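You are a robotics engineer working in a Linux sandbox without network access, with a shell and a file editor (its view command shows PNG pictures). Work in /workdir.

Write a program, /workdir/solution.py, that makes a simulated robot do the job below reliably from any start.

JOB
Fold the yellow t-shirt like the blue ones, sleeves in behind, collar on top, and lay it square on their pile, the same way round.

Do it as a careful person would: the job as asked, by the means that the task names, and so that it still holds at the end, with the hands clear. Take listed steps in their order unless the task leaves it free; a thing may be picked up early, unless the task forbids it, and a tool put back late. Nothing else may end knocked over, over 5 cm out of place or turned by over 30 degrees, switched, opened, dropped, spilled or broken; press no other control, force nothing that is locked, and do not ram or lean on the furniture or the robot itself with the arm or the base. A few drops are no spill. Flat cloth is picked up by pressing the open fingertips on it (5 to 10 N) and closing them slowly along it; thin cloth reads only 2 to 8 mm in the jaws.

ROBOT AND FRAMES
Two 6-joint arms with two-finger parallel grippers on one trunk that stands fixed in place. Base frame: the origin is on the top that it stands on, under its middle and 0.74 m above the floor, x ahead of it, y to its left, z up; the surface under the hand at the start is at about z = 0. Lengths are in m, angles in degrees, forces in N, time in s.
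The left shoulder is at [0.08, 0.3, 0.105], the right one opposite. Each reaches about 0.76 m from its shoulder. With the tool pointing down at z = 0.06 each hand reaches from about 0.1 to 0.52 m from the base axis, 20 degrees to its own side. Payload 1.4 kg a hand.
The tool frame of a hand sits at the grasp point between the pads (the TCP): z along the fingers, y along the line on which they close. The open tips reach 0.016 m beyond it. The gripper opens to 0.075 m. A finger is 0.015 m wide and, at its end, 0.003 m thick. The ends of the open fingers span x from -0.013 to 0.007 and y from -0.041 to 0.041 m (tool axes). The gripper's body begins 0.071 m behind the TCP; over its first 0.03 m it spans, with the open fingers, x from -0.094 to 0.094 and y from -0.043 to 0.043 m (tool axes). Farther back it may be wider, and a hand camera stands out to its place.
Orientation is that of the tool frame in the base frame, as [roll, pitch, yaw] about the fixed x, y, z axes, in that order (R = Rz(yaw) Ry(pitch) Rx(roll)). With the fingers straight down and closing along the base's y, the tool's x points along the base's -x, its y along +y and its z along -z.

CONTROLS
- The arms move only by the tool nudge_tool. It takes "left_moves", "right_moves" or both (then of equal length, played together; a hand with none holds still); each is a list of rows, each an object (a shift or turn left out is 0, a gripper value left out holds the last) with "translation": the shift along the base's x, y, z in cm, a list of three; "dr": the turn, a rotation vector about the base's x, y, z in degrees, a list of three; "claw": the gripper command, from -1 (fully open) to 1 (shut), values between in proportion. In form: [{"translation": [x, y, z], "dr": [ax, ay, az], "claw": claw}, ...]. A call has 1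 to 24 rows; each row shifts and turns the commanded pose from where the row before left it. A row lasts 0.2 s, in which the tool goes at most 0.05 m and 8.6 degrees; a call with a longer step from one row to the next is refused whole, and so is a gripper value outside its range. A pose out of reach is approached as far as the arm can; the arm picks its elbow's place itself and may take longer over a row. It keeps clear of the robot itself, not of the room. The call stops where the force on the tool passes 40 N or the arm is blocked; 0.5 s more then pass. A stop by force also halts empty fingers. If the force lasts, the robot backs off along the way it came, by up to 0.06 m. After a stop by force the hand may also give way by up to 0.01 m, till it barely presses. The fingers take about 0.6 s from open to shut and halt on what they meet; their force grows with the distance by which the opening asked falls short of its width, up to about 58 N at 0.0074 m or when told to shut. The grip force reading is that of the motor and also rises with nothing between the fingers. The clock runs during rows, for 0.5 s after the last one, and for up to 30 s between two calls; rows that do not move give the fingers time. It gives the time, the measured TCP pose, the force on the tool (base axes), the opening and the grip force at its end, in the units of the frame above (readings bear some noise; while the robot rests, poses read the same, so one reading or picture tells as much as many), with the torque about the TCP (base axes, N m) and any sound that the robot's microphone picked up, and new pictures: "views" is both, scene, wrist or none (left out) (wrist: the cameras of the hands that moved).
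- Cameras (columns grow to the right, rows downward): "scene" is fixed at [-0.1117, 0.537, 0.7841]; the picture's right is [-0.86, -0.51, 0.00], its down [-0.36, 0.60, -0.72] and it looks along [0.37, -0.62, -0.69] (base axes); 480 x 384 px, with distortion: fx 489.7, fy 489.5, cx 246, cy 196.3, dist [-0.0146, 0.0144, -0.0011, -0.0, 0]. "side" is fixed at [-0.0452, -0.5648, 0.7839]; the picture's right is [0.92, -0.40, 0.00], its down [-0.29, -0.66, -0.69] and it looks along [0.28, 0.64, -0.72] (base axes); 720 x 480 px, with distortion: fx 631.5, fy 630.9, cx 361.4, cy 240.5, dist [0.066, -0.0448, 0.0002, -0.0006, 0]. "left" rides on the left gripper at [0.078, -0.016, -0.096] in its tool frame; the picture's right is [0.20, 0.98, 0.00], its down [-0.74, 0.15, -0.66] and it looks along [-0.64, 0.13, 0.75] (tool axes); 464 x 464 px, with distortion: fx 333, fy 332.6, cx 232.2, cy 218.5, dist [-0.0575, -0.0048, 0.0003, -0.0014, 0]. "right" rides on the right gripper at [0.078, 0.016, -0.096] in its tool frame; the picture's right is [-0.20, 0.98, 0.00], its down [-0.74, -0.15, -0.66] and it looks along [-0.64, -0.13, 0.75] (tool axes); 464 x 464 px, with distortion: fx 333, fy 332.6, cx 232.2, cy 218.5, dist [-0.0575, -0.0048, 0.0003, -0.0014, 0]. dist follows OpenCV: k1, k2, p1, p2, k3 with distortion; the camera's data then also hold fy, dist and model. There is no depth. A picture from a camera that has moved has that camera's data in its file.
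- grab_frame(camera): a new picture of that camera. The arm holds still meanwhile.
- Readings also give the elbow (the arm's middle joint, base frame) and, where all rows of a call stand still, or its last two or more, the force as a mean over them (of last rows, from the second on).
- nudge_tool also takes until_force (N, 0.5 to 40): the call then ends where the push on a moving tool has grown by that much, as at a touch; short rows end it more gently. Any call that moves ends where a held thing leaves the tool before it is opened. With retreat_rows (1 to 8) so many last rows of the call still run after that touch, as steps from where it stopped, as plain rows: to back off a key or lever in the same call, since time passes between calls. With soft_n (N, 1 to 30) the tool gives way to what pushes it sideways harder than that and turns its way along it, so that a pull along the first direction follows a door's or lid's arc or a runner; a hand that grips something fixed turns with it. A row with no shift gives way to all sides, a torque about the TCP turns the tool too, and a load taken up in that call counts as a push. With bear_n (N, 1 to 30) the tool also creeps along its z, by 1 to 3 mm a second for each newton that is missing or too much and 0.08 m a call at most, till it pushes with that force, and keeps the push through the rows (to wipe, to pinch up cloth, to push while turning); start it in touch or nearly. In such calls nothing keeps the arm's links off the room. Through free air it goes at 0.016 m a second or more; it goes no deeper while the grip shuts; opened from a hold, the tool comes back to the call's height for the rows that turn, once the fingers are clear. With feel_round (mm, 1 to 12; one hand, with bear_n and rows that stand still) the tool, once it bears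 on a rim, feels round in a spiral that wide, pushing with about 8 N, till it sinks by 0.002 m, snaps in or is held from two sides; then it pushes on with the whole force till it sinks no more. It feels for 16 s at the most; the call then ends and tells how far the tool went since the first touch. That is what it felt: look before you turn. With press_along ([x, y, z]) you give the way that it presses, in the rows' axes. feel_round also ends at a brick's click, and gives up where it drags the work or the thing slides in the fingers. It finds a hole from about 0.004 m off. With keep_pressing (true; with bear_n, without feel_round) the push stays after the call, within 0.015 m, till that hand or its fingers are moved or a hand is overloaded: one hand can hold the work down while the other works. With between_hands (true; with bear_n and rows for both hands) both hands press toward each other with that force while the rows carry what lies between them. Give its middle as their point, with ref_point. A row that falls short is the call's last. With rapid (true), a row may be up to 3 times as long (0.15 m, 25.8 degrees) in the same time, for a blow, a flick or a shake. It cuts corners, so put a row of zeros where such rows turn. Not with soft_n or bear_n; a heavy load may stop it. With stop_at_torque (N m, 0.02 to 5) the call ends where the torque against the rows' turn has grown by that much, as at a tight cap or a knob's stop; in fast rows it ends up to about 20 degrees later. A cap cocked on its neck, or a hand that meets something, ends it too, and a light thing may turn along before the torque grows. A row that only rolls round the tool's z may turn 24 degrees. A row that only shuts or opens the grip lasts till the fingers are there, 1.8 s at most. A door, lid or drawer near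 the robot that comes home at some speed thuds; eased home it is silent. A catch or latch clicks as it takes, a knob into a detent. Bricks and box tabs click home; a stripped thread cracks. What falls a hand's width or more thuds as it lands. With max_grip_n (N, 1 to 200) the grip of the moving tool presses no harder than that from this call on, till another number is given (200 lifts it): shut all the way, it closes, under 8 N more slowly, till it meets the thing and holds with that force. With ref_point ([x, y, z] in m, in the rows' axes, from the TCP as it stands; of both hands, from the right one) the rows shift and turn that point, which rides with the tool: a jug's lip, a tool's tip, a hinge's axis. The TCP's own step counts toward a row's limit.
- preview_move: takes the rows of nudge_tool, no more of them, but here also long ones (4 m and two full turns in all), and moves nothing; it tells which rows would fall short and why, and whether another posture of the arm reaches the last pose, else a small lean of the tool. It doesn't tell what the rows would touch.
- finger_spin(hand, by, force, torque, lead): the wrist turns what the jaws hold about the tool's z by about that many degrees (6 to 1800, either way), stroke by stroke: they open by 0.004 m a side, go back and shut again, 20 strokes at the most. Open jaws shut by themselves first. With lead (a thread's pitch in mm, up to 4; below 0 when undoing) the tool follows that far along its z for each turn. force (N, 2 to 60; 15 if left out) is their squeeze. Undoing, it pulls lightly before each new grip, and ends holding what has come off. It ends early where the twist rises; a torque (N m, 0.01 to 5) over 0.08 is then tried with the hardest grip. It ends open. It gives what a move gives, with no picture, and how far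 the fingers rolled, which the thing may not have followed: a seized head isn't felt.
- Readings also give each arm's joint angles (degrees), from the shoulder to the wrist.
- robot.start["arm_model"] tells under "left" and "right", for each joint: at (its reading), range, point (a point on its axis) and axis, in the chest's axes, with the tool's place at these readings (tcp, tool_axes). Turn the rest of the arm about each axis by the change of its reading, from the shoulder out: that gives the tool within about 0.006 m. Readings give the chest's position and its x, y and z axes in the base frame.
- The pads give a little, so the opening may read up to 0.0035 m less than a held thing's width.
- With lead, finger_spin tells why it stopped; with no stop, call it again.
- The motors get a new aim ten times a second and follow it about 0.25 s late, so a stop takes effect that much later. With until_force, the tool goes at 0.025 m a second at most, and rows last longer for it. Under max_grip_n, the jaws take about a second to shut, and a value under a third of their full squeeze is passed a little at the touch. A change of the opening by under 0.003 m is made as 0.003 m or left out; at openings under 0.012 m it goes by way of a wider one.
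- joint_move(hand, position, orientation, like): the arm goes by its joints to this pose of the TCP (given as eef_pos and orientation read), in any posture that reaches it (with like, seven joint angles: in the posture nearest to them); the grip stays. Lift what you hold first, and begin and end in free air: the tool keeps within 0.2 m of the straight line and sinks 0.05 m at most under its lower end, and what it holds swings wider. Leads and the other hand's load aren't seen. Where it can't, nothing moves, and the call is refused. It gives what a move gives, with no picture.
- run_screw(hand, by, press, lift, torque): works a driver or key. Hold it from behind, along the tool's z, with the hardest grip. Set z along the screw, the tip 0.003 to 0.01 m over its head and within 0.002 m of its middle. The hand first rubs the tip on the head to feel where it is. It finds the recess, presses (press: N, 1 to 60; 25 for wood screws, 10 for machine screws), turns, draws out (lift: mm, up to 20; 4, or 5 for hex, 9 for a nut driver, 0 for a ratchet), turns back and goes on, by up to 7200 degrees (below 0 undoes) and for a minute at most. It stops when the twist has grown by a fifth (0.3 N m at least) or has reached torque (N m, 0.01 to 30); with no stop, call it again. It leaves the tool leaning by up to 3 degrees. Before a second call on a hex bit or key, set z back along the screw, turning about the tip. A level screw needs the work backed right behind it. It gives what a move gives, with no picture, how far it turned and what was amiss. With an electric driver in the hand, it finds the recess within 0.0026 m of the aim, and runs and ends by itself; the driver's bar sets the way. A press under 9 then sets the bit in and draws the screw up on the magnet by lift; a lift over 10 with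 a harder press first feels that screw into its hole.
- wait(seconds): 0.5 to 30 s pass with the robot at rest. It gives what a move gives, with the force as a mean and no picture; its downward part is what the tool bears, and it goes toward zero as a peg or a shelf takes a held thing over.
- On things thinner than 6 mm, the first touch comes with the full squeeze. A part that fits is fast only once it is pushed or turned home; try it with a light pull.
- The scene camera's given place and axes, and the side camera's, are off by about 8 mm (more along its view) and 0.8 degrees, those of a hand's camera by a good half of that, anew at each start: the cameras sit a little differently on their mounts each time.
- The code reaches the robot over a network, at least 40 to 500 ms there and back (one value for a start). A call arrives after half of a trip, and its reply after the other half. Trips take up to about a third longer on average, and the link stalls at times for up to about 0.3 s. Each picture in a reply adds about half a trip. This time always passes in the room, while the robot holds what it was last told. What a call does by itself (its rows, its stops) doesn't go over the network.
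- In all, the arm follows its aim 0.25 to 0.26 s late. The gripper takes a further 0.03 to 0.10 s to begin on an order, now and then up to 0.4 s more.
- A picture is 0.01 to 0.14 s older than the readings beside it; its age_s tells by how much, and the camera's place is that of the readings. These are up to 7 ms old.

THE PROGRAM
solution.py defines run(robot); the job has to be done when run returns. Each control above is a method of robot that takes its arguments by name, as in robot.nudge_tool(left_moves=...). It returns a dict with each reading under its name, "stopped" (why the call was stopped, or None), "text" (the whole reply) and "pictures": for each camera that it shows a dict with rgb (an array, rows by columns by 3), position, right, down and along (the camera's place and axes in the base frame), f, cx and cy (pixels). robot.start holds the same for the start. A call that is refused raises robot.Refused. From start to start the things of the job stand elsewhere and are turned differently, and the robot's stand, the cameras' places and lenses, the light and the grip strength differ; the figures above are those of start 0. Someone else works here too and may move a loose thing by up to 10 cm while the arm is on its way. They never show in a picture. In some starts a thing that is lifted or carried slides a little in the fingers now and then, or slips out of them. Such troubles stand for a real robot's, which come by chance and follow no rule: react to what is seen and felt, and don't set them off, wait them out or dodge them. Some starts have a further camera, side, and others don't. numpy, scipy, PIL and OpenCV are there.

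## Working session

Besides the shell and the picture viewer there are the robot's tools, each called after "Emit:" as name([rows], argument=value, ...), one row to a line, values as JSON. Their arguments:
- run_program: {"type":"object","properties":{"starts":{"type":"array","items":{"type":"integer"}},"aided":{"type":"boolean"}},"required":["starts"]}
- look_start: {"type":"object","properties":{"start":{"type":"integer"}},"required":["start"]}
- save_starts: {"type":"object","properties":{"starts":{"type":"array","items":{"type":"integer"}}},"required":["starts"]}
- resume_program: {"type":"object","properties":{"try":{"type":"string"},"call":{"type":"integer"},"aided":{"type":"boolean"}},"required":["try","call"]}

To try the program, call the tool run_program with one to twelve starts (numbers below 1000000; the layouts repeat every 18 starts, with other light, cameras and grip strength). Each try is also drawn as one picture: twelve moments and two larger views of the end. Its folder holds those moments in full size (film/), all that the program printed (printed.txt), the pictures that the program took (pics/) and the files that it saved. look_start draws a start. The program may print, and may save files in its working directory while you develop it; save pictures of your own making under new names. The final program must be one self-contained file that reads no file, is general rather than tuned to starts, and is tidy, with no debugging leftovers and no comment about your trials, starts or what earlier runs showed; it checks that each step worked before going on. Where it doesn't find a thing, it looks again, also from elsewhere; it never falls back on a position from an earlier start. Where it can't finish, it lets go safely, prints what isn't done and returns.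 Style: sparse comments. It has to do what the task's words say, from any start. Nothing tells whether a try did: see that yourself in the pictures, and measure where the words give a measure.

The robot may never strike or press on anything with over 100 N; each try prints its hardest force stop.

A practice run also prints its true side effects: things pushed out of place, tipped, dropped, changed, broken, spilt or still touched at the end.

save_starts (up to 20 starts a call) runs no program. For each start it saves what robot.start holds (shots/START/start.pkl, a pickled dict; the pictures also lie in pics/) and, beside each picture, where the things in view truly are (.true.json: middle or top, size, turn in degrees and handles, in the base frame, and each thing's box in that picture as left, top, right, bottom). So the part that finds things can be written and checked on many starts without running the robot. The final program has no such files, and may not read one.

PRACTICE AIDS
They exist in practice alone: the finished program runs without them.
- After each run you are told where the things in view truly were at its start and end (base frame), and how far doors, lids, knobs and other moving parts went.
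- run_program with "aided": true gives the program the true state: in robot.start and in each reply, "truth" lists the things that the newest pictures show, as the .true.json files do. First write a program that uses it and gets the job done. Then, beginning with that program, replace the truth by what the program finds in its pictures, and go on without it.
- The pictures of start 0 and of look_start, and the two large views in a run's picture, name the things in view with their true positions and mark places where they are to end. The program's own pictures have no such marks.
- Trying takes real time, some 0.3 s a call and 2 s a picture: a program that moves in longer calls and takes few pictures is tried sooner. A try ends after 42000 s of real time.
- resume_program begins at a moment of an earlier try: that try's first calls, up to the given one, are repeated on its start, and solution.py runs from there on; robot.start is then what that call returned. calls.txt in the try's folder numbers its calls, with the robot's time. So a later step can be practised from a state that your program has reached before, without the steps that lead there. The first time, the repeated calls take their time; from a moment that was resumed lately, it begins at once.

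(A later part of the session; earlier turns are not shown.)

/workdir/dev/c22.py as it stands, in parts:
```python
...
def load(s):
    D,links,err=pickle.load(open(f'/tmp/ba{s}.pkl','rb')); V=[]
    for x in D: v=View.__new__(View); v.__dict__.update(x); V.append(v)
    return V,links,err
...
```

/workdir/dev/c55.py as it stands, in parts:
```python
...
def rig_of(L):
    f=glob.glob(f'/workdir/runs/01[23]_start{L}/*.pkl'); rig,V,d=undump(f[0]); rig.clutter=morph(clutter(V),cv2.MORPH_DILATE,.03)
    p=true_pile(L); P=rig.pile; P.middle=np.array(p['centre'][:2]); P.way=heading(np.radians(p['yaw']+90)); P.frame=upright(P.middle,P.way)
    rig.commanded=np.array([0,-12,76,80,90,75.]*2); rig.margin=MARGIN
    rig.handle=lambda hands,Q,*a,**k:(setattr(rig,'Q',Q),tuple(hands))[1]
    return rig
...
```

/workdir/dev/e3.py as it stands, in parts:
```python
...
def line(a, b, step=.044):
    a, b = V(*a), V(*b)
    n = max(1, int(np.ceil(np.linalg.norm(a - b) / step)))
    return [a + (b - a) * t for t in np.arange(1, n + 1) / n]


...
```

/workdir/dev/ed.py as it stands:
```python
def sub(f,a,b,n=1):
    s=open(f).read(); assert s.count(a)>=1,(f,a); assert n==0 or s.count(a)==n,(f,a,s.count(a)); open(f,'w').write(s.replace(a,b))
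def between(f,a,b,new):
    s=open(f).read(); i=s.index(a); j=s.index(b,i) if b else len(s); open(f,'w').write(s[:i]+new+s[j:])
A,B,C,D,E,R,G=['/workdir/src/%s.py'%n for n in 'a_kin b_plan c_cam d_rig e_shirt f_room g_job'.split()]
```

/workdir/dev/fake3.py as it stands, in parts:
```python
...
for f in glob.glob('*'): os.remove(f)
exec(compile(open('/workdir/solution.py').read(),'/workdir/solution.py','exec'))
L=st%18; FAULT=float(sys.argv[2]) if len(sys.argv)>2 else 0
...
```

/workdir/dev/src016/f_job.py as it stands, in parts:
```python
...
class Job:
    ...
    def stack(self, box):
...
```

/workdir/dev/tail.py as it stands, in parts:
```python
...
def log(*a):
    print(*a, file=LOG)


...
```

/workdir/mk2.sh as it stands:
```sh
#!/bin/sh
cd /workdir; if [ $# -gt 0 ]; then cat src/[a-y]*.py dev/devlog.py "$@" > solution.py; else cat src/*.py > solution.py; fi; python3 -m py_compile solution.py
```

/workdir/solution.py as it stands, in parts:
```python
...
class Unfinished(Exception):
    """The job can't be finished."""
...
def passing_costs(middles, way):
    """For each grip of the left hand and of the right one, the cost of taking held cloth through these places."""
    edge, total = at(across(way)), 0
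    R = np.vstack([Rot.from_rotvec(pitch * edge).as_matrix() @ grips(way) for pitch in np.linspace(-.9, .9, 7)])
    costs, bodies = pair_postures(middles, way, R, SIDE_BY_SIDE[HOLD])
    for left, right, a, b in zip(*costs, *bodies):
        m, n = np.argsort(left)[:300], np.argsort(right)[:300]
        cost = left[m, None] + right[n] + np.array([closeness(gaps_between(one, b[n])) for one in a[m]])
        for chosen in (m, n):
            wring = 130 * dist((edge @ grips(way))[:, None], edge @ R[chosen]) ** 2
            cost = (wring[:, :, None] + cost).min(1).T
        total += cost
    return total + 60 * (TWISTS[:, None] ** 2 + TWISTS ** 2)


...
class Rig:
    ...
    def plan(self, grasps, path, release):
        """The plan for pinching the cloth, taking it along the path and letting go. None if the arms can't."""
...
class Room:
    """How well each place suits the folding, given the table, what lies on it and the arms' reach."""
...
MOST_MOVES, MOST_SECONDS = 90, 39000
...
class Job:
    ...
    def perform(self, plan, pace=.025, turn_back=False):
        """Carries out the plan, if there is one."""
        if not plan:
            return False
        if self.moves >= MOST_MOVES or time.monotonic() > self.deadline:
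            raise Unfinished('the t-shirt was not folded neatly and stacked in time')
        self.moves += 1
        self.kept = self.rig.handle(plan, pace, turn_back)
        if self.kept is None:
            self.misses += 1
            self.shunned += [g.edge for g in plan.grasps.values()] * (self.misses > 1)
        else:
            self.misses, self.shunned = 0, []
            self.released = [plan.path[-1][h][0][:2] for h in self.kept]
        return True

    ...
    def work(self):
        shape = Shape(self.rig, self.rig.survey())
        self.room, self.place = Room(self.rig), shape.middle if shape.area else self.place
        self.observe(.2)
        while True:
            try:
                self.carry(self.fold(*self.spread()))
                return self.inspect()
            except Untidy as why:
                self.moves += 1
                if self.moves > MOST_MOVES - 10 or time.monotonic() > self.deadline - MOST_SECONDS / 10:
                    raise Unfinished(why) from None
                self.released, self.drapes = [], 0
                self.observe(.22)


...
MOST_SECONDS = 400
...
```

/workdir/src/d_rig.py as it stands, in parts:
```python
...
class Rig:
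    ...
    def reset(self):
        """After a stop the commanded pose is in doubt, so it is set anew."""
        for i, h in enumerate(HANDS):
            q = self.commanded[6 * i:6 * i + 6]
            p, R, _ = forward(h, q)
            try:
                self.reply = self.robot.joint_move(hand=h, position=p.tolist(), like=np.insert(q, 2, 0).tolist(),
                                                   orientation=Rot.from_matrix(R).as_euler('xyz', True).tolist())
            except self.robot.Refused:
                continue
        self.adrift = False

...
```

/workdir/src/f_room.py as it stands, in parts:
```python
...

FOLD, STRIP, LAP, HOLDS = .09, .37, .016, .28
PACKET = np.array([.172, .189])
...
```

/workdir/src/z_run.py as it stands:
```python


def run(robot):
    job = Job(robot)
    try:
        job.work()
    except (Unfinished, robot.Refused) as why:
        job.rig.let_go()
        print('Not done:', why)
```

```bash
cd /workdir; ls runs | tail -3; ps aux | grep -c "[p]ython3 dev"; grep -n "MOST_SECONDS" solution.py; cat src/*.py | wc -l
```

```text
025_start371
025_start372
025_start374
0
1563:MOST_MOVES, MOST_SECONDS = 90, 39000
1600:        self.rig, self.deadline = Rig(robot), time.monotonic() + MOST_SECONDS
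2064:                if self.moves > MOST_MOVES - 10 or time.monotonic() > self.deadline - MOST_SECONDS / 10:
2082:MOST_SECONDS = 400
2076
```

```bash
cd /workdir; cat > /tmp/e6.py <<'EOF'
exec(open('/workdir/dev/ed.py').read())
sub(B,"cost = (wring[:, :, None] + cost).min(1).T","cost = np.transpose([(row[:, None] + cost).min(0) for row in wring])")
sub(G,"""        if self.kept is None:
            self.misses += 1
""","""        if self.kept != tuple(plan.grasps):
            print(f'Move {self.moves}:', 'the pinch failed' if self.kept is None else 'the move was interrupted')
        if self.kept is None:
            self.misses += 1
""")
sub(G,"""                    raise Unfinished(why) from None
""","""                    raise Unfinished(why) from None
                print(f'Move {self.moves}: starting again, as {why}')
""")
sub('/workdir/src/z_run.py',"        job.work()\n","        job.work()\n        print(f'Done in {job.moves} moves')\n")
sub('/workdir/src/z_run.py',"print('Not done:', why)","print(f'Not done after {job.moves} moves: {why}')")
EOF
python3 /tmp/e6.py; END=$(date -u -d '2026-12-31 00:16' +%s); ./mk2.sh; cp solution.py dev/final_candidate.py
python3 - <<EOF
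s=open('/workdir/solution.py').read(); a="MOST_MOVES, MOST_SECONDS = 90, 39000\n"
open('/workdir/solution.py','w').write(s.replace(a,a+"if time.time() < $END:\n    MOST_SECONDS = min(MOST_SECONDS, $END - time.time())\n"))
EOF
python3 -m py_compile solution.py; diff dev/final_candidate.py solution.py; cp solution.py dev/tested026.py
OMP_NUM_THREADS=1 OPENBLAS_NUM_THREADS=1 timeout 100 python3 - <<'EOF'
import resource
__name__='x'; exec(open('/workdir/dev/c55.py').read())
m=lambda:resource.getrusage(0).ru_maxrss//1024
rig=rig_of(7); a=m(); r=Room(rig); print('MB before',a,'after',m(),'best',r.costs.min())
EOF
free -m | head -2
```

```text
1563a1564,1565
> if time.time() < 1798676160:
>     MOST_SECONDS = min(MOST_SECONDS, 1798676160 - time.time())
MB before 166 after 183 best 77.26113012958996
               total        used        free      shared  buff/cache   available
Mem:            3984         442        3379          13         452        3542
```

Emit:
run_program(starts=[379,380,382,383,385,386,388,389,391,392,394,395])

```text
start 379: the program ran to its end; ended at 626 s after 117 calls; force stops 0; side effects: none; picture: runs/026_start379/film.png
truly, at the start (base frame, m): yellow t-shirt middle [0.259, -0.016, 0.028], its own corners (two of the hem, then the upper outer ends) [[0.233, 0.046, 0.002], [0.298, 0.03, 0.002], [0.343, -0.005, 0.001], [0.236, -0.038, 0.001]], the middle of its top edge [0.329, -0.035, 0.02], 23% lying open; folded blue t-shirt middle [0.554, -0.04, 0.03], turned -180.0 degrees; folded blue t-shirt middle [0.559, -0.046, 0.01], turned 177.0 degrees
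truly, at the end (base frame, m): yellow t-shirt middle [0.572, -0.03, 0.054], its own corners (two of the hem, then the upper outer ends) [[0.62, -0.102, 0.051], [0.547, -0.129, 0.049], [0.597, -0.067, 0.066], [0.601, -0.038, 0.05]], the middle of its top edge [0.572, -0.125, 0.048], 27% lying open; folded blue t-shirt middle [0.575, -0.037, 0.03], turned -177.0 degrees; folded blue t-shirt middle [0.561, -0.046, 0.01], turned 178.0 degrees
Done in 14 moves

start 380: the program ran to its end; ended at 1027 s after 200 calls; force stops 0; side effects: none; picture: runs/026_start380/film.png
truly, at the start (base frame, m): yellow t-shirt middle [0.267, -0.117, 0.028], its own corners (two of the hem, then the upper outer ends) [[0.219, -0.07, 0.002], [0.285, -0.06, 0.002], [0.341, -0.076, 0.001], [0.253, -0.146, 0.001]], the middle of its top edge [0.339, -0.109, 0.02], 23% lying open; folded blue t-shirt middle [0.451, 0.012, 0.03], turned 173.0 degrees; folded blue t-shirt middle [0.456, 0.007, 0.01], turned 171.0 degrees
truly, at the end (base frame, m): yellow t-shirt middle [0.269, -0.043, 0.013], its own corners (two of the hem, then the upper outer ends) [[0.215, 0.136, 0.003], [0.314, 0.146, 0.005], [0.21, -0.067, 0.001], [0.216, -0.099, 0.007]], the middle of its top edge [0.303, -0.218, 0.008], 42% lying open; folded blue t-shirt middle [0.52, 0.016, 0.03], turned 176.0 degrees; folded blue t-shirt middle [0.481, 0.008, 0.01], turned 171.0 degrees
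Move 15: starting again, as the folded t-shirt does not lie neatly on the pile
Not done after 25 moves: the t-shirt was not folded neatly and stacked in time

start 382: the program ran to its end; ended at 1008 s after 206 calls; force stops 0; side effects: none; picture: runs/026_start382/film.png
truly, at the start (base frame, m): yellow t-shirt middle [0.136, -0.003, 0.028], its own corners (two of the hem, then the upper outer ends) [[0.117, 0.061, 0.002], [0.18, 0.038, 0.002], [0.22, -0.003, 0.001], [0.11, -0.022, 0.001]], the middle of its top edge [0.203, -0.03, 0.02], 23% lying open; folded blue t-shirt middle [0.456, -0.081, 0.03], turned 174.0 degrees; folded blue t-shirt middle [0.461, -0.086, 0.01], turned 172.0 degrees
truly, at the end (base frame, m): yellow t-shirt middle [0.266, 0.008, 0.009], its own corners (two of the hem, then the upper outer ends) [[0.205, -0.178, 0.015], [0.17, -0.159, 0.015], [0.354, 0.1, 0.022], [0.282, 0.074, 0.02]], the middle of its top edge [0.357, 0.162, 0.002], 47% lying open; folded blue t-shirt middle [0.475, -0.097, 0.03], turned 172.0 degrees; folded blue t-shirt middle [0.465, -0.09, 0.01], turned 172.0 degrees
Move 17: starting again, as the folded t-shirt does not lie neatly on the pile
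Not done after 26 moves: the t-shirt was not folded neatly and stacked in time

start 383: the program ran to its end; ended at 1031 s after 206 calls; force stops 0; side effects: none; picture: runs/026_start383/film.png
truly, at the start (base frame, m): yellow t-shirt middle [0.206, -0.076, 0.028], its own corners (two of the hem, then the upper outer ends) [[0.243, -0.02, 0.002], [0.265, -0.083, 0.002], [0.26, -0.14, 0.001], [0.174, -0.068, 0.001]], the middle of its top edge [0.227, -0.145, 0.02], 23% lying open; folded blue t-shirt middle [0.46, -0.148, 0.03], turned 143.0 degrees; folded blue t-shirt middle [0.463, -0.158, 0.01], turned 140.0 degrees
truly, at the end (base frame, m): yellow t-shirt middle [0.236, 0.019, 0.009], its own corners (two of the hem, then the upper outer ends) [[0.136, -0.142, 0.023], [0.082, -0.115, 0.011], [0.299, 0.069, 0.027], [0.256, 0.11, 0.015]], the middle of its top edge [0.323, 0.172, 0.002], 42% lying open
Move 13: starting again, as the folded t-shirt does not lie neatly on the pile
Not done after 25 moves: the t-shirt was not folded neatly and stacked in time

start 385: the program ran to its end; ended at 891 s after 176 calls; force stops 0; side effects: none; picture: runs/026_start385/film.png
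truly, at the start (base frame, m): yellow t-shirt middle [0.216, -0.072, 0.028], its own corners (two of the hem, then the upper outer ends) [[0.171, -0.022, 0.002], [0.238, -0.016, 0.002], [0.292, -0.035, 0.001], [0.201, -0.1, 0.001]], the middle of its top edge [0.288, -0.068, 0.02], 23% lying open; folded blue t-shirt middle [0.487, 0.101, 0.03], turned -148.0 degrees; folded blue t-shirt middle [0.493, 0.101, 0.01], turned -151.0 degrees
truly, at the end (base frame, m): yellow t-shirt middle [0.49, 0.106, 0.056], its own corners (two of the hem, then the upper outer ends) [[0.505, 0.063, 0.052], [0.468, 0.018, 0.05], [0.536, 0.101, 0.071], [0.542, 0.132, 0.05]], the middle of its top edge [0.551, 0.024, 0.039], 28% lying open; folded blue t-shirt middle [0.491, 0.107, 0.03], turned -147.0 degrees; folded blue t-shirt middle [0.493, 0.101, 0.01], turned -151.0 degrees
Done in 21 moves

start 386: the program ran to its end; ended at 1024 s after 200 calls; force stops 0; side effects: none; picture: runs/026_start386/film.png
truly, at the start (base frame, m): yellow t-shirt middle [0.214, -0.042, 0.028], its own corners (two of the hem, then the upper outer ends) [[0.181, 0.017, 0.002], [0.247, 0.008, 0.002], [0.296, -0.023, 0.001], [0.193, -0.066, 0.001]], the middle of its top edge [0.285, -0.054, 0.02], 23% lying open; folded blue t-shirt middle [0.494, 0.023, 0.03], turned 162.0 degrees; folded blue t-shirt middle [0.496, 0.019, 0.01], turned 159.0 degrees
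truly, at the end (base frame, m): yellow t-shirt middle [0.31, -0.209, 0.012], its own corners (two of the hem, then the upper outer ends) [[0.172, -0.245, 0.002], [0.195, -0.371, 0.004], [0.46, -0.285, 0.012], [0.319, 0.002, 0.011]], the middle of its top edge [0.454, -0.159, 0.011], 66% lying open; folded blue t-shirt middle [0.506, 0.0, 0.03], turned -179.0 degrees; folded blue t-shirt middle [0.52, 0.015, 0.01], turned 159.0 degrees
Move 16: starting again, as the folded t-shirt does not lie neatly on the pile
Not done after 24 moves: the t-shirt was not folded neatly and stacked in time

start 388: the program ran to its end; ended at 1080 s after 228 calls; force stops 0; side effects: none; picture: runs/026_start388/film.png
truly, at the start (base frame, m): yellow t-shirt middle [0.152, 0.023, 0.028], its own corners (two of the hem, then the upper outer ends) [[0.121, 0.083, 0.002], [0.187, 0.073, 0.002], [0.235, 0.041, 0.001], [0.131, -0.001, 0.001]], the middle of its top edge [0.224, 0.01, 0.02], 23% lying open; folded blue t-shirt middle [0.451, 0.195, 0.03], turned 157.0 degrees; folded blue t-shirt middle [0.453, 0.193, 0.01], turned 154.0 degrees
truly, at the end (base frame, m): yellow t-shirt middle [0.452, 0.206, 0.053], its own corners (two of the hem, then the upper outer ends) [[0.448, 0.162, 0.051], [0.391, 0.207, 0.056], [0.435, 0.146, 0.048], [0.391, 0.149, 0.052]], the middle of its top edge [0.399, 0.107, 0.04], 30% lying open; folded blue t-shirt middle [0.451, 0.195, 0.03], turned 157.0 degrees; folded blue t-shirt middle [0.453, 0.192, 0.01], turned 154.0 degrees
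Move 12: starting again, as the folded t-shirt does not lie neatly on the pile
Move 25: the pinch failed
Not done after 29 moves: the folded t-shirt does not lie neatly on the pile

start 389: the program ran to its end; ended at 960 s after 184 calls; force stops 0; side effects: none; picture: runs/026_start389/film.png
truly, at the start (base frame, m): yellow t-shirt middle [0.131, -0.071, 0.028], its own corners (two of the hem, then the upper outer ends) [[0.112, -0.007, 0.002], [0.175, -0.03, 0.002], [0.215, -0.071, 0.001], [0.105, -0.09, 0.001]], the middle of its top edge [0.198, -0.098, 0.02], 23% lying open; folded blue t-shirt middle [0.433, -0.113, 0.03], turned -178.0 degrees; folded blue t-shirt middle [0.438, -0.119, 0.01], turned 179.0 degrees
truly, at the end (base frame, m): yellow t-shirt middle [0.343, 0.083, 0.008], its own corners (two of the hem, then the upper outer ends) [[0.362, -0.126, 0.051], [0.137, -0.02, 0.003], [0.212, 0.264, 0.007], [0.564, 0.034, 0.018]], the middle of its top edge [0.432, 0.224, 0.002], 91% lying open; folded blue t-shirt middle [0.433, -0.113, 0.03], turned -178.0 degrees
Move 12: starting again, as the folded t-shirt does not lie neatly on the pile
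Not done after 22 moves: the t-shirt was not folded neatly and stacked in time

start 391: the program ran to its end; ended at 871 s after 202 calls; force stops 1, the hardest at 40 N; side effects: none; picture: runs/026_start391/film.png
truly, at the start (base frame, m): yellow t-shirt middle [0.279, -0.036, 0.028], its own corners (two of the hem, then the upper outer ends) [[0.221, -0.069, 0.002], [0.229, -0.003, 0.002], [0.259, 0.046, 0.001], [0.304, -0.057, 0.001]], the middle of its top edge [0.29, 0.036, 0.02], 23% lying open; folded blue t-shirt middle [0.319, 0.223, 0.03], turned -88.0 degrees; folded blue t-shirt middle [0.325, 0.228, 0.01], turned -91.0 degrees; green napkin middle [0.441, -0.426, 0.019], its own corners [[0.454, -0.422, 0.001], [0.481, -0.54, 0.026], [0.506, -0.47, 0.032], [0.342, -0.342, 0.001]], 24% lying open; napkin holder middle [0.27, -0.7, 0.009], turned -90.0 degrees
truly, at the end (base frame, m): yellow t-shirt middle [0.326, 0.219, 0.055], its own corners (two of the hem, then the upper outer ends) [[0.394, 0.235, 0.05], [0.415, 0.195, 0.047], [0.357, 0.266, 0.057], [0.368, 0.216, 0.053]], the middle of its top edge [0.419, 0.207, 0.043], 26% lying open; folded blue t-shirt middle [0.319, 0.223, 0.03], turned -88.0 degrees; folded blue t-shirt middle [0.325, 0.228, 0.01], turned -91.0 degrees
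Move 8: starting again, as the folded t-shirt does not lie neatly on the pile
Move 19: the pinch failed
Move 20: the pinch failed
Move 21: the pinch failed
Done in 23 moves

start 392: the program ran to its end; ended at 1091 s after 210 calls; force stops 0; side effects: none; picture: runs/026_start392/film.png
truly, at the start (base frame, m): yellow t-shirt middle [0.322, 0.182, 0.028], its own corners (two of the hem, then the upper outer ends) [[0.276, 0.134, 0.002], [0.265, 0.2, 0.002], [0.28, 0.255, 0.001], [0.352, 0.169, 0.001]], the middle of its top edge [0.313, 0.254, 0.02], 23% lying open; green napkin middle [0.491, -0.176, 0.019], its own corners [[0.504, -0.172, 0.001], [0.531, -0.29, 0.026], [0.556, -0.22, 0.032], [0.392, -0.092, 0.001]], 24% lying open; napkin holder middle [0.32, -0.45, 0.009], turned -90.0 degrees; folded blue t-shirt middle [0.243, 0.407, 0.03], turned -80.0 degrees; folded blue t-shirt middle [0.248, 0.416, 0.01], turned -83.0 degrees; turned post middle [0.143, -0.427, 0.042], turned -90.0 degrees; drilled post block middle [0.143, -0.45, 0.011], turned -90.0 degrees; turned post middle [0.143, -0.473, 0.042], turned -90.0 degrees
truly, at the end (base frame, m): yellow t-shirt middle [0.363, 0.221, 0.01], its own corners (two of the hem, then the upper outer ends) [[0.474, 0.39, 0.01], [0.278, 0.397, 0.043], [0.153, 0.107, 0.006], [0.584, 0.176, 0.008]], the middle of its top edge [0.382, 0.048, 0.005], 88% lying open; folded blue t-shirt middle [0.243, 0.407, 0.03], turned -80.0 degrees; folded blue t-shirt middle [0.248, 0.416, 0.01], turned -83.0 degrees
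Move 15: the pinch failed
Move 17: starting again, as the folded t-shirt does not lie neatly on the pile
Not done after 27 moves: the t-shirt was not folded neatly and stacked in time

start 394: the program ran to its end; ended at 691 s after 140 calls; force stops 0; side effects: none; picture: runs/026_start394/film.png
truly, at the start (base frame, m): yellow t-shirt middle [0.208, 0.01, 0.028], its own corners (two of the hem, then the upper outer ends) [[0.187, 0.074, 0.002], [0.25, 0.053, 0.002], [0.293, 0.014, 0.001], [0.183, -0.01, 0.001]], the middle of its top edge [0.277, -0.014, 0.02], 23% lying open; folded blue t-shirt middle [0.482, 0.182, 0.03], turned -172.0 degrees; folded blue t-shirt middle [0.491, 0.177, 0.01], turned -175.0 degrees
truly, at the end (base frame, m): yellow t-shirt middle [0.477, 0.181, 0.054], its own corners (two of the hem, then the upper outer ends) [[0.518, 0.132, 0.048], [0.468, 0.125, 0.05], [0.525, 0.125, 0.064], [0.525, 0.185, 0.05]], the middle of its top edge [0.49, 0.081, 0.041], 29% lying open; folded blue t-shirt middle [0.482, 0.182, 0.03], turned -172.0 degrees; folded blue t-shirt middle [0.491, 0.177, 0.01], turned -175.0 degrees
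Done in 16 moves

start 395: the program ran to its end; ended at 642 s after 132 calls; force stops 0; side effects: none; picture: runs/026_start395/film.png
truly, at the start (base frame, m): yellow t-shirt middle [0.223, 0.044, 0.028], its own corners (two of the hem, then the upper outer ends) [[0.194, 0.105, 0.002], [0.26, 0.091, 0.002], [0.306, 0.057, 0.001], [0.2, 0.021, 0.001]], the middle of its top edge [0.293, 0.027, 0.02], 23% lying open; folded blue t-shirt middle [0.483, 0.136, 0.03], turned 175.0 degrees; folded blue t-shirt middle [0.487, 0.131, 0.01], turned 172.0 degrees
truly, at the end (base frame, m): yellow t-shirt middle [0.475, 0.136, 0.055], its own corners (two of the hem, then the upper outer ends) [[0.489, 0.062, 0.049], [0.431, 0.096, 0.057], [0.496, 0.074, 0.064], [0.52, 0.097, 0.052]], the middle of its top edge [0.461, 0.037, 0.039], 27% lying open; folded blue t-shirt middle [0.483, 0.136, 0.03], turned 175.0 degrees; folded blue t-shirt middle [0.487, 0.131, 0.01], turned 172.0 degrees
Move 12: the pinch failed
Move 13: the pinch failed
Move 14: the pinch failed
Done in 16 moves
```

```bash
cd /workdir; ./mk2.sh; diff dev/final_candidate.py solution.py && echo "solution.py = tidy final"
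```

```text
solution.py = tidy final
```

```bash
cd /workdir; ls runs/026_start379/film | tr '\n' ' '; ls runs/026_start379/pics | tail -6 | tr '\n' ' '; cat > /tmp/m.py <<'EOF'
import cv2,json,glob,numpy as np
P={379:(.575,-.037,-177),385:(.491,.107,-147),391:(.319,.223,-88),394:(.482,.182,-172),395:(.483,.136,175),388:(.451,.195,157)}
Y={379:[(.572,-.03),(.572,-.125)],385:[(.49,.106),(.551,.024)],391:[(.326,.219),(.419,.207)],394:[(.477,.181),(.49,.081)],395:[(.475,.136),(.461,.037)],388:[(.452,.206),(.399,.107)]}
tiles=[]
for s,(x,y,a) in P.items():
    a=np.radians(a+90); v=np.array([np.cos(a),np.sin(a)]); u=np.array([v[1],-v[0]]); c=np.array([x,y])
    print(s,'middle, neck in pile frame',[(round((np.array(p)-c)@u,3),round((np.array(p)-c)@v,3)) for p in Y[s]],end=' ')
    best=None
    for f in sorted(f for f in glob.glob(f'runs/026_start{s}/pics/*.png') if 'left' in f or 'right' in f)[-4:]:
        j=json.load(open(f[:-4]+'.json')); im=cv2.imread(f)
        g=(np.stack(np.mgrid[:400,:400],-1)-200)*.001; W=c+g[...,1:]*u-g[...,:1]*v; X=(np.dstack([W,np.full((400,400),.05)])-j['position'])@np.array([j[k] for k in('right','down','along')]).T
        m=(X[...,:2]/X[...,2:]); m=m*(1+j['dist'][0]*(m**2).sum(-1,keepdims=True)); m=(m*j['f']+(j['cx'],j['cy'])).astype(np.float32); t=cv2.remap(im,m[...,0],m[...,1],cv2.INTER_CUBIC)
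        b,gr,r=np.moveaxis(t.astype(float)+4,-1,0); k=(np.log(gr/b)-.8*np.log(r/gr)>.55)[70:330,70:330].sum()+(t.sum(-1)>120).sum()*.2
        if best is None or k>best[0]: best=k,t
    t=best[1]; cv2.putText(t,str(s),(5,25),0,.8,(255,255,255),2); cv2.line(t,(10,390),(190,390),(255,255,255),2); tiles.append(t); print()
cv2.imwrite('v/a.png',np.vstack([np.hstack(tiles[:3]),np.hstack(tiles[3:])]))
ends=[]
for s in P:
    im=cv2.imread(f'runs/026_start{s}/film.png'); h,w=im.shape[:2]; ends.append(im)
print(ends[0].shape)
EOF
timeout 60 python3 /tmp/m.py
```

```text
00_0s.png 01_23s.png 02_81s.png 03_103s.png 04_132s.png 05_187s.png 06_232s.png 07_309s.png 08_370s.png 09_452s.png 10_551s.png 11_626s.png 148_right.json 148_right.png 149_left.json 149_left.png 149_right.json 149_right.png 379 middle, neck in pile frame [(np.float64(0.003), np.float64(-0.007)), (np.float64(0.008), np.float64(0.088))] 
385 middle, neck in pile frame [(np.float64(0.001), np.float64(0.0)), (np.float64(-0.005), np.float64(0.102))] 
391 middle, neck in pile frame [(np.float64(0.004), np.float64(0.007)), (np.float64(0.019), np.float64(0.099))] 
394 middle, neck in pile frame [(np.float64(0.005), np.float64(0.0)), (np.float64(0.006), np.float64(0.101))] 
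395 middle, neck in pile frame [(np.float64(0.008), np.float64(0.001)), (np.float64(0.013), np.float64(0.101))] 
388 middle, neck in pile frame [(np.float64(0.003), np.float64(-0.011)), (np.float64(0.013), np.float64(0.101))] 
(1000, 1280, 3)
```

View /workdir/v/a.png

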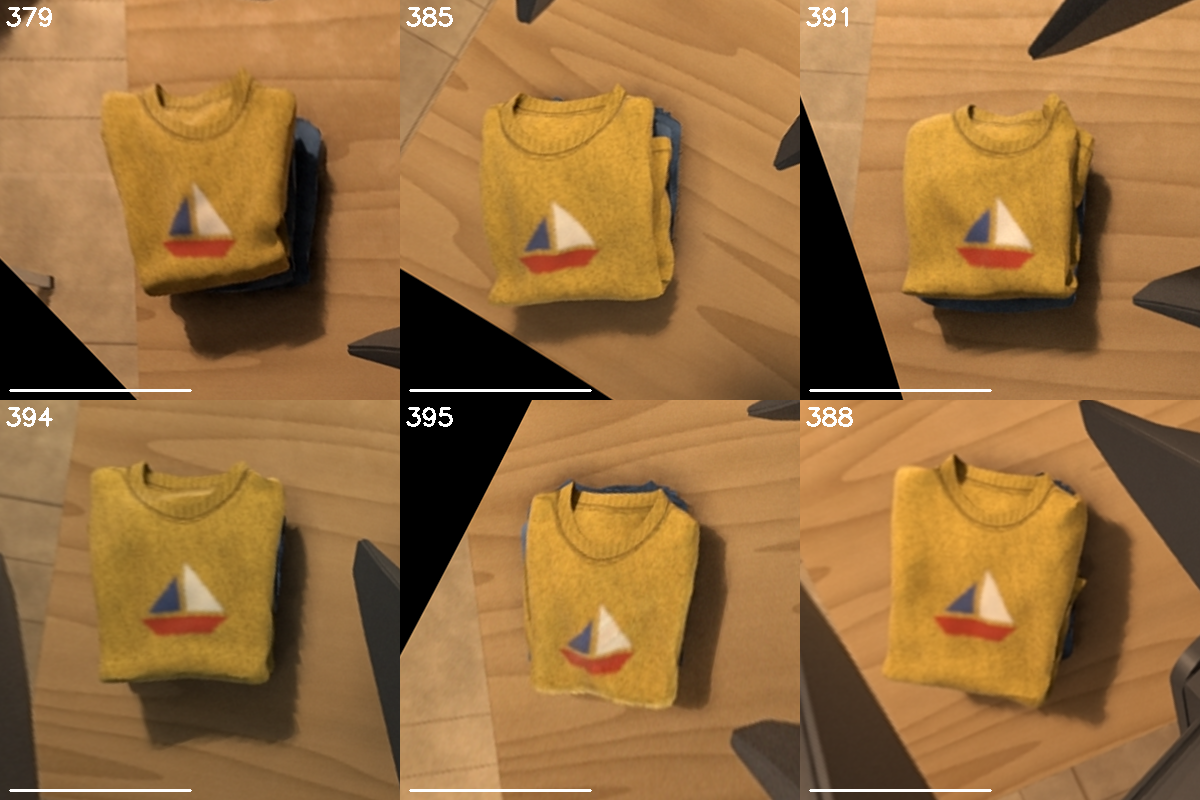

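```bash
cd /workdir; cat > /tmp/m2.py <<'EOF'
import cv2,json,glob,numpy as np
P={380:(.451,.012,173),382:(.456,-.081,174),383:(.46,-.148,143),386:(.494,.023,162),388:(.451,.195,157),389:(.433,-.113,-178),391:(.319,.223,-88),392:(.243,.407,-80)}
tiles=[]
def warp(f,c,u,v,n):
    j=json.load(open(f[:-4]+'.json')); g=(np.stack(np.mgrid[:n,:n],-1)-n/2)*.4/n; W=c+g[...,1:]*u-g[...,:1]*v
    X=(np.dstack([W,np.full((n,n),.05)])-j['position'])@np.array([j[k] for k in('right','down','along')]).T
    m=X[...,:2]/X[...,2:].clip(.01); m=(m*j['f']+(j['cx'],j['cy'])).astype(np.float32); return cv2.remap(cv2.imread(f),m[...,0],m[...,1],1)
for s,(x,y,a) in P.items():
    a=np.radians(a+90); v=np.array([np.cos(a),np.sin(a)]); u=np.array([v[1],-v[0]]); c=np.array([x,y]); F=sorted(f for f in glob.glob(f'runs/026_start{s}/pics/*.png') if 'left' in f or 'right' in f); hit=None
    for f in F[20:]:
        t=warp(f,c,u,v,60); b,g,r=np.moveaxis(t.astype(float)+4,-1,0); red=(np.log(r/g)>.85)[26:44,20:40].sum(); yel=(np.log(g/b)>.75)[20:40,21:39].mean()
        if red>5 and yel>.6 and (t.sum(-1)>60)[12:48,12:48].mean()>.93: hit=f; break
    t=warp(hit,c,u,v,300) if hit else np.zeros((300,300,3),np.uint8); cv2.putText(t,'%d %s'%(s,hit and hit.split('/')[-1][:3]),(5,22),0,.7,(255,255,255),2); cv2.line(t,(8,292),(143,292),(255,255,255),2); tiles.append(t)
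cv2.imwrite('v/a.png',np.vstack([np.hstack(tiles[:4]),np.hstack(tiles[4:])]))
EOF
timeout 60 python3 /tmp/m2.py; grep -i -n "stop\|force" runs/026_start391/calls.txt | head -3 | cut -c1-200; diff dev/tested026.py solution.py; python3 -c "import solution; print(solution.run)"; grep -n "open(\|import os\|pickle" solution.py
```

```text
1564,1565d1563
< if time.time() < 1798676160:
<     MOST_SECONDS = min(MOST_SECONDS, 1798676160 - time.time())
<function run at 0x7f3581370ea0>
```

View /workdir/v/a.png

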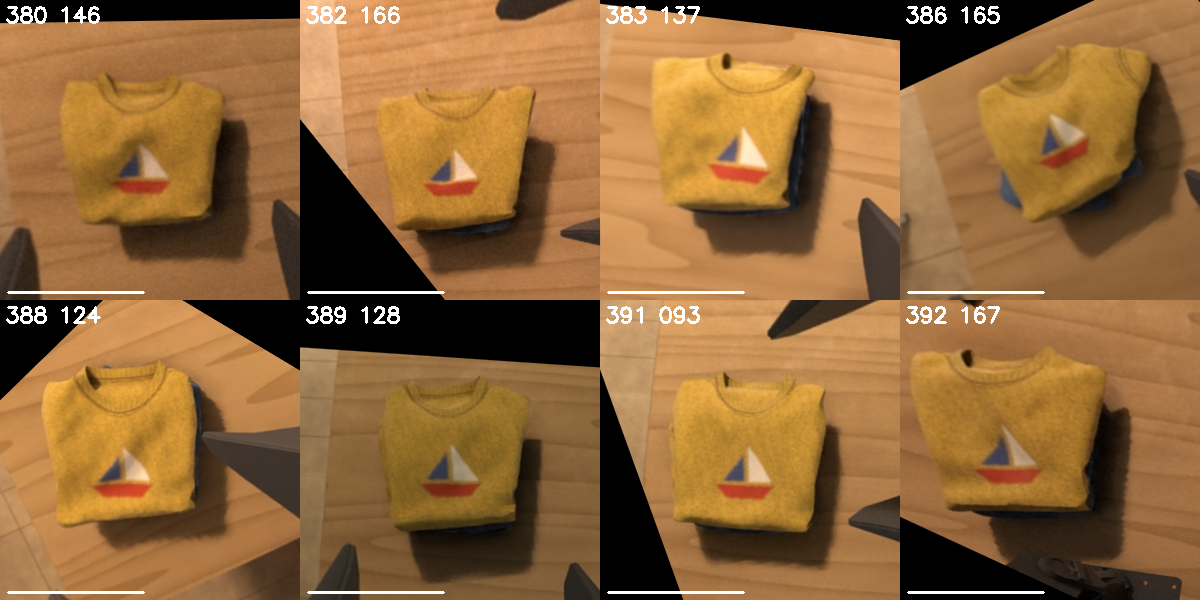

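```bash
cd /workdir; sed -i 's/^FOLD, STRIP, LAP, HOLDS = .09, /FOLD, STRIP, LAP, HOLDS = .087, /' src/f_room.py; ./mk2.sh; diff dev/tested026.py solution.py; python3 -c "import solution; print('imports, FOLD', solution.FOLD, 'limit', solution.MOST_SECONDS)"
```

```text
1383c1383
< FOLD, STRIP, LAP, HOLDS = .09, .37, .016, .28
---
> FOLD, STRIP, LAP, HOLDS = .087, .37, .016, .28
1564,1565d1563
< if time.time() < 1798676160:
<     MOST_SECONDS = min(MOST_SECONDS, 1798676160 - time.time())
imports, FOLD 0.087 limit 39000
```

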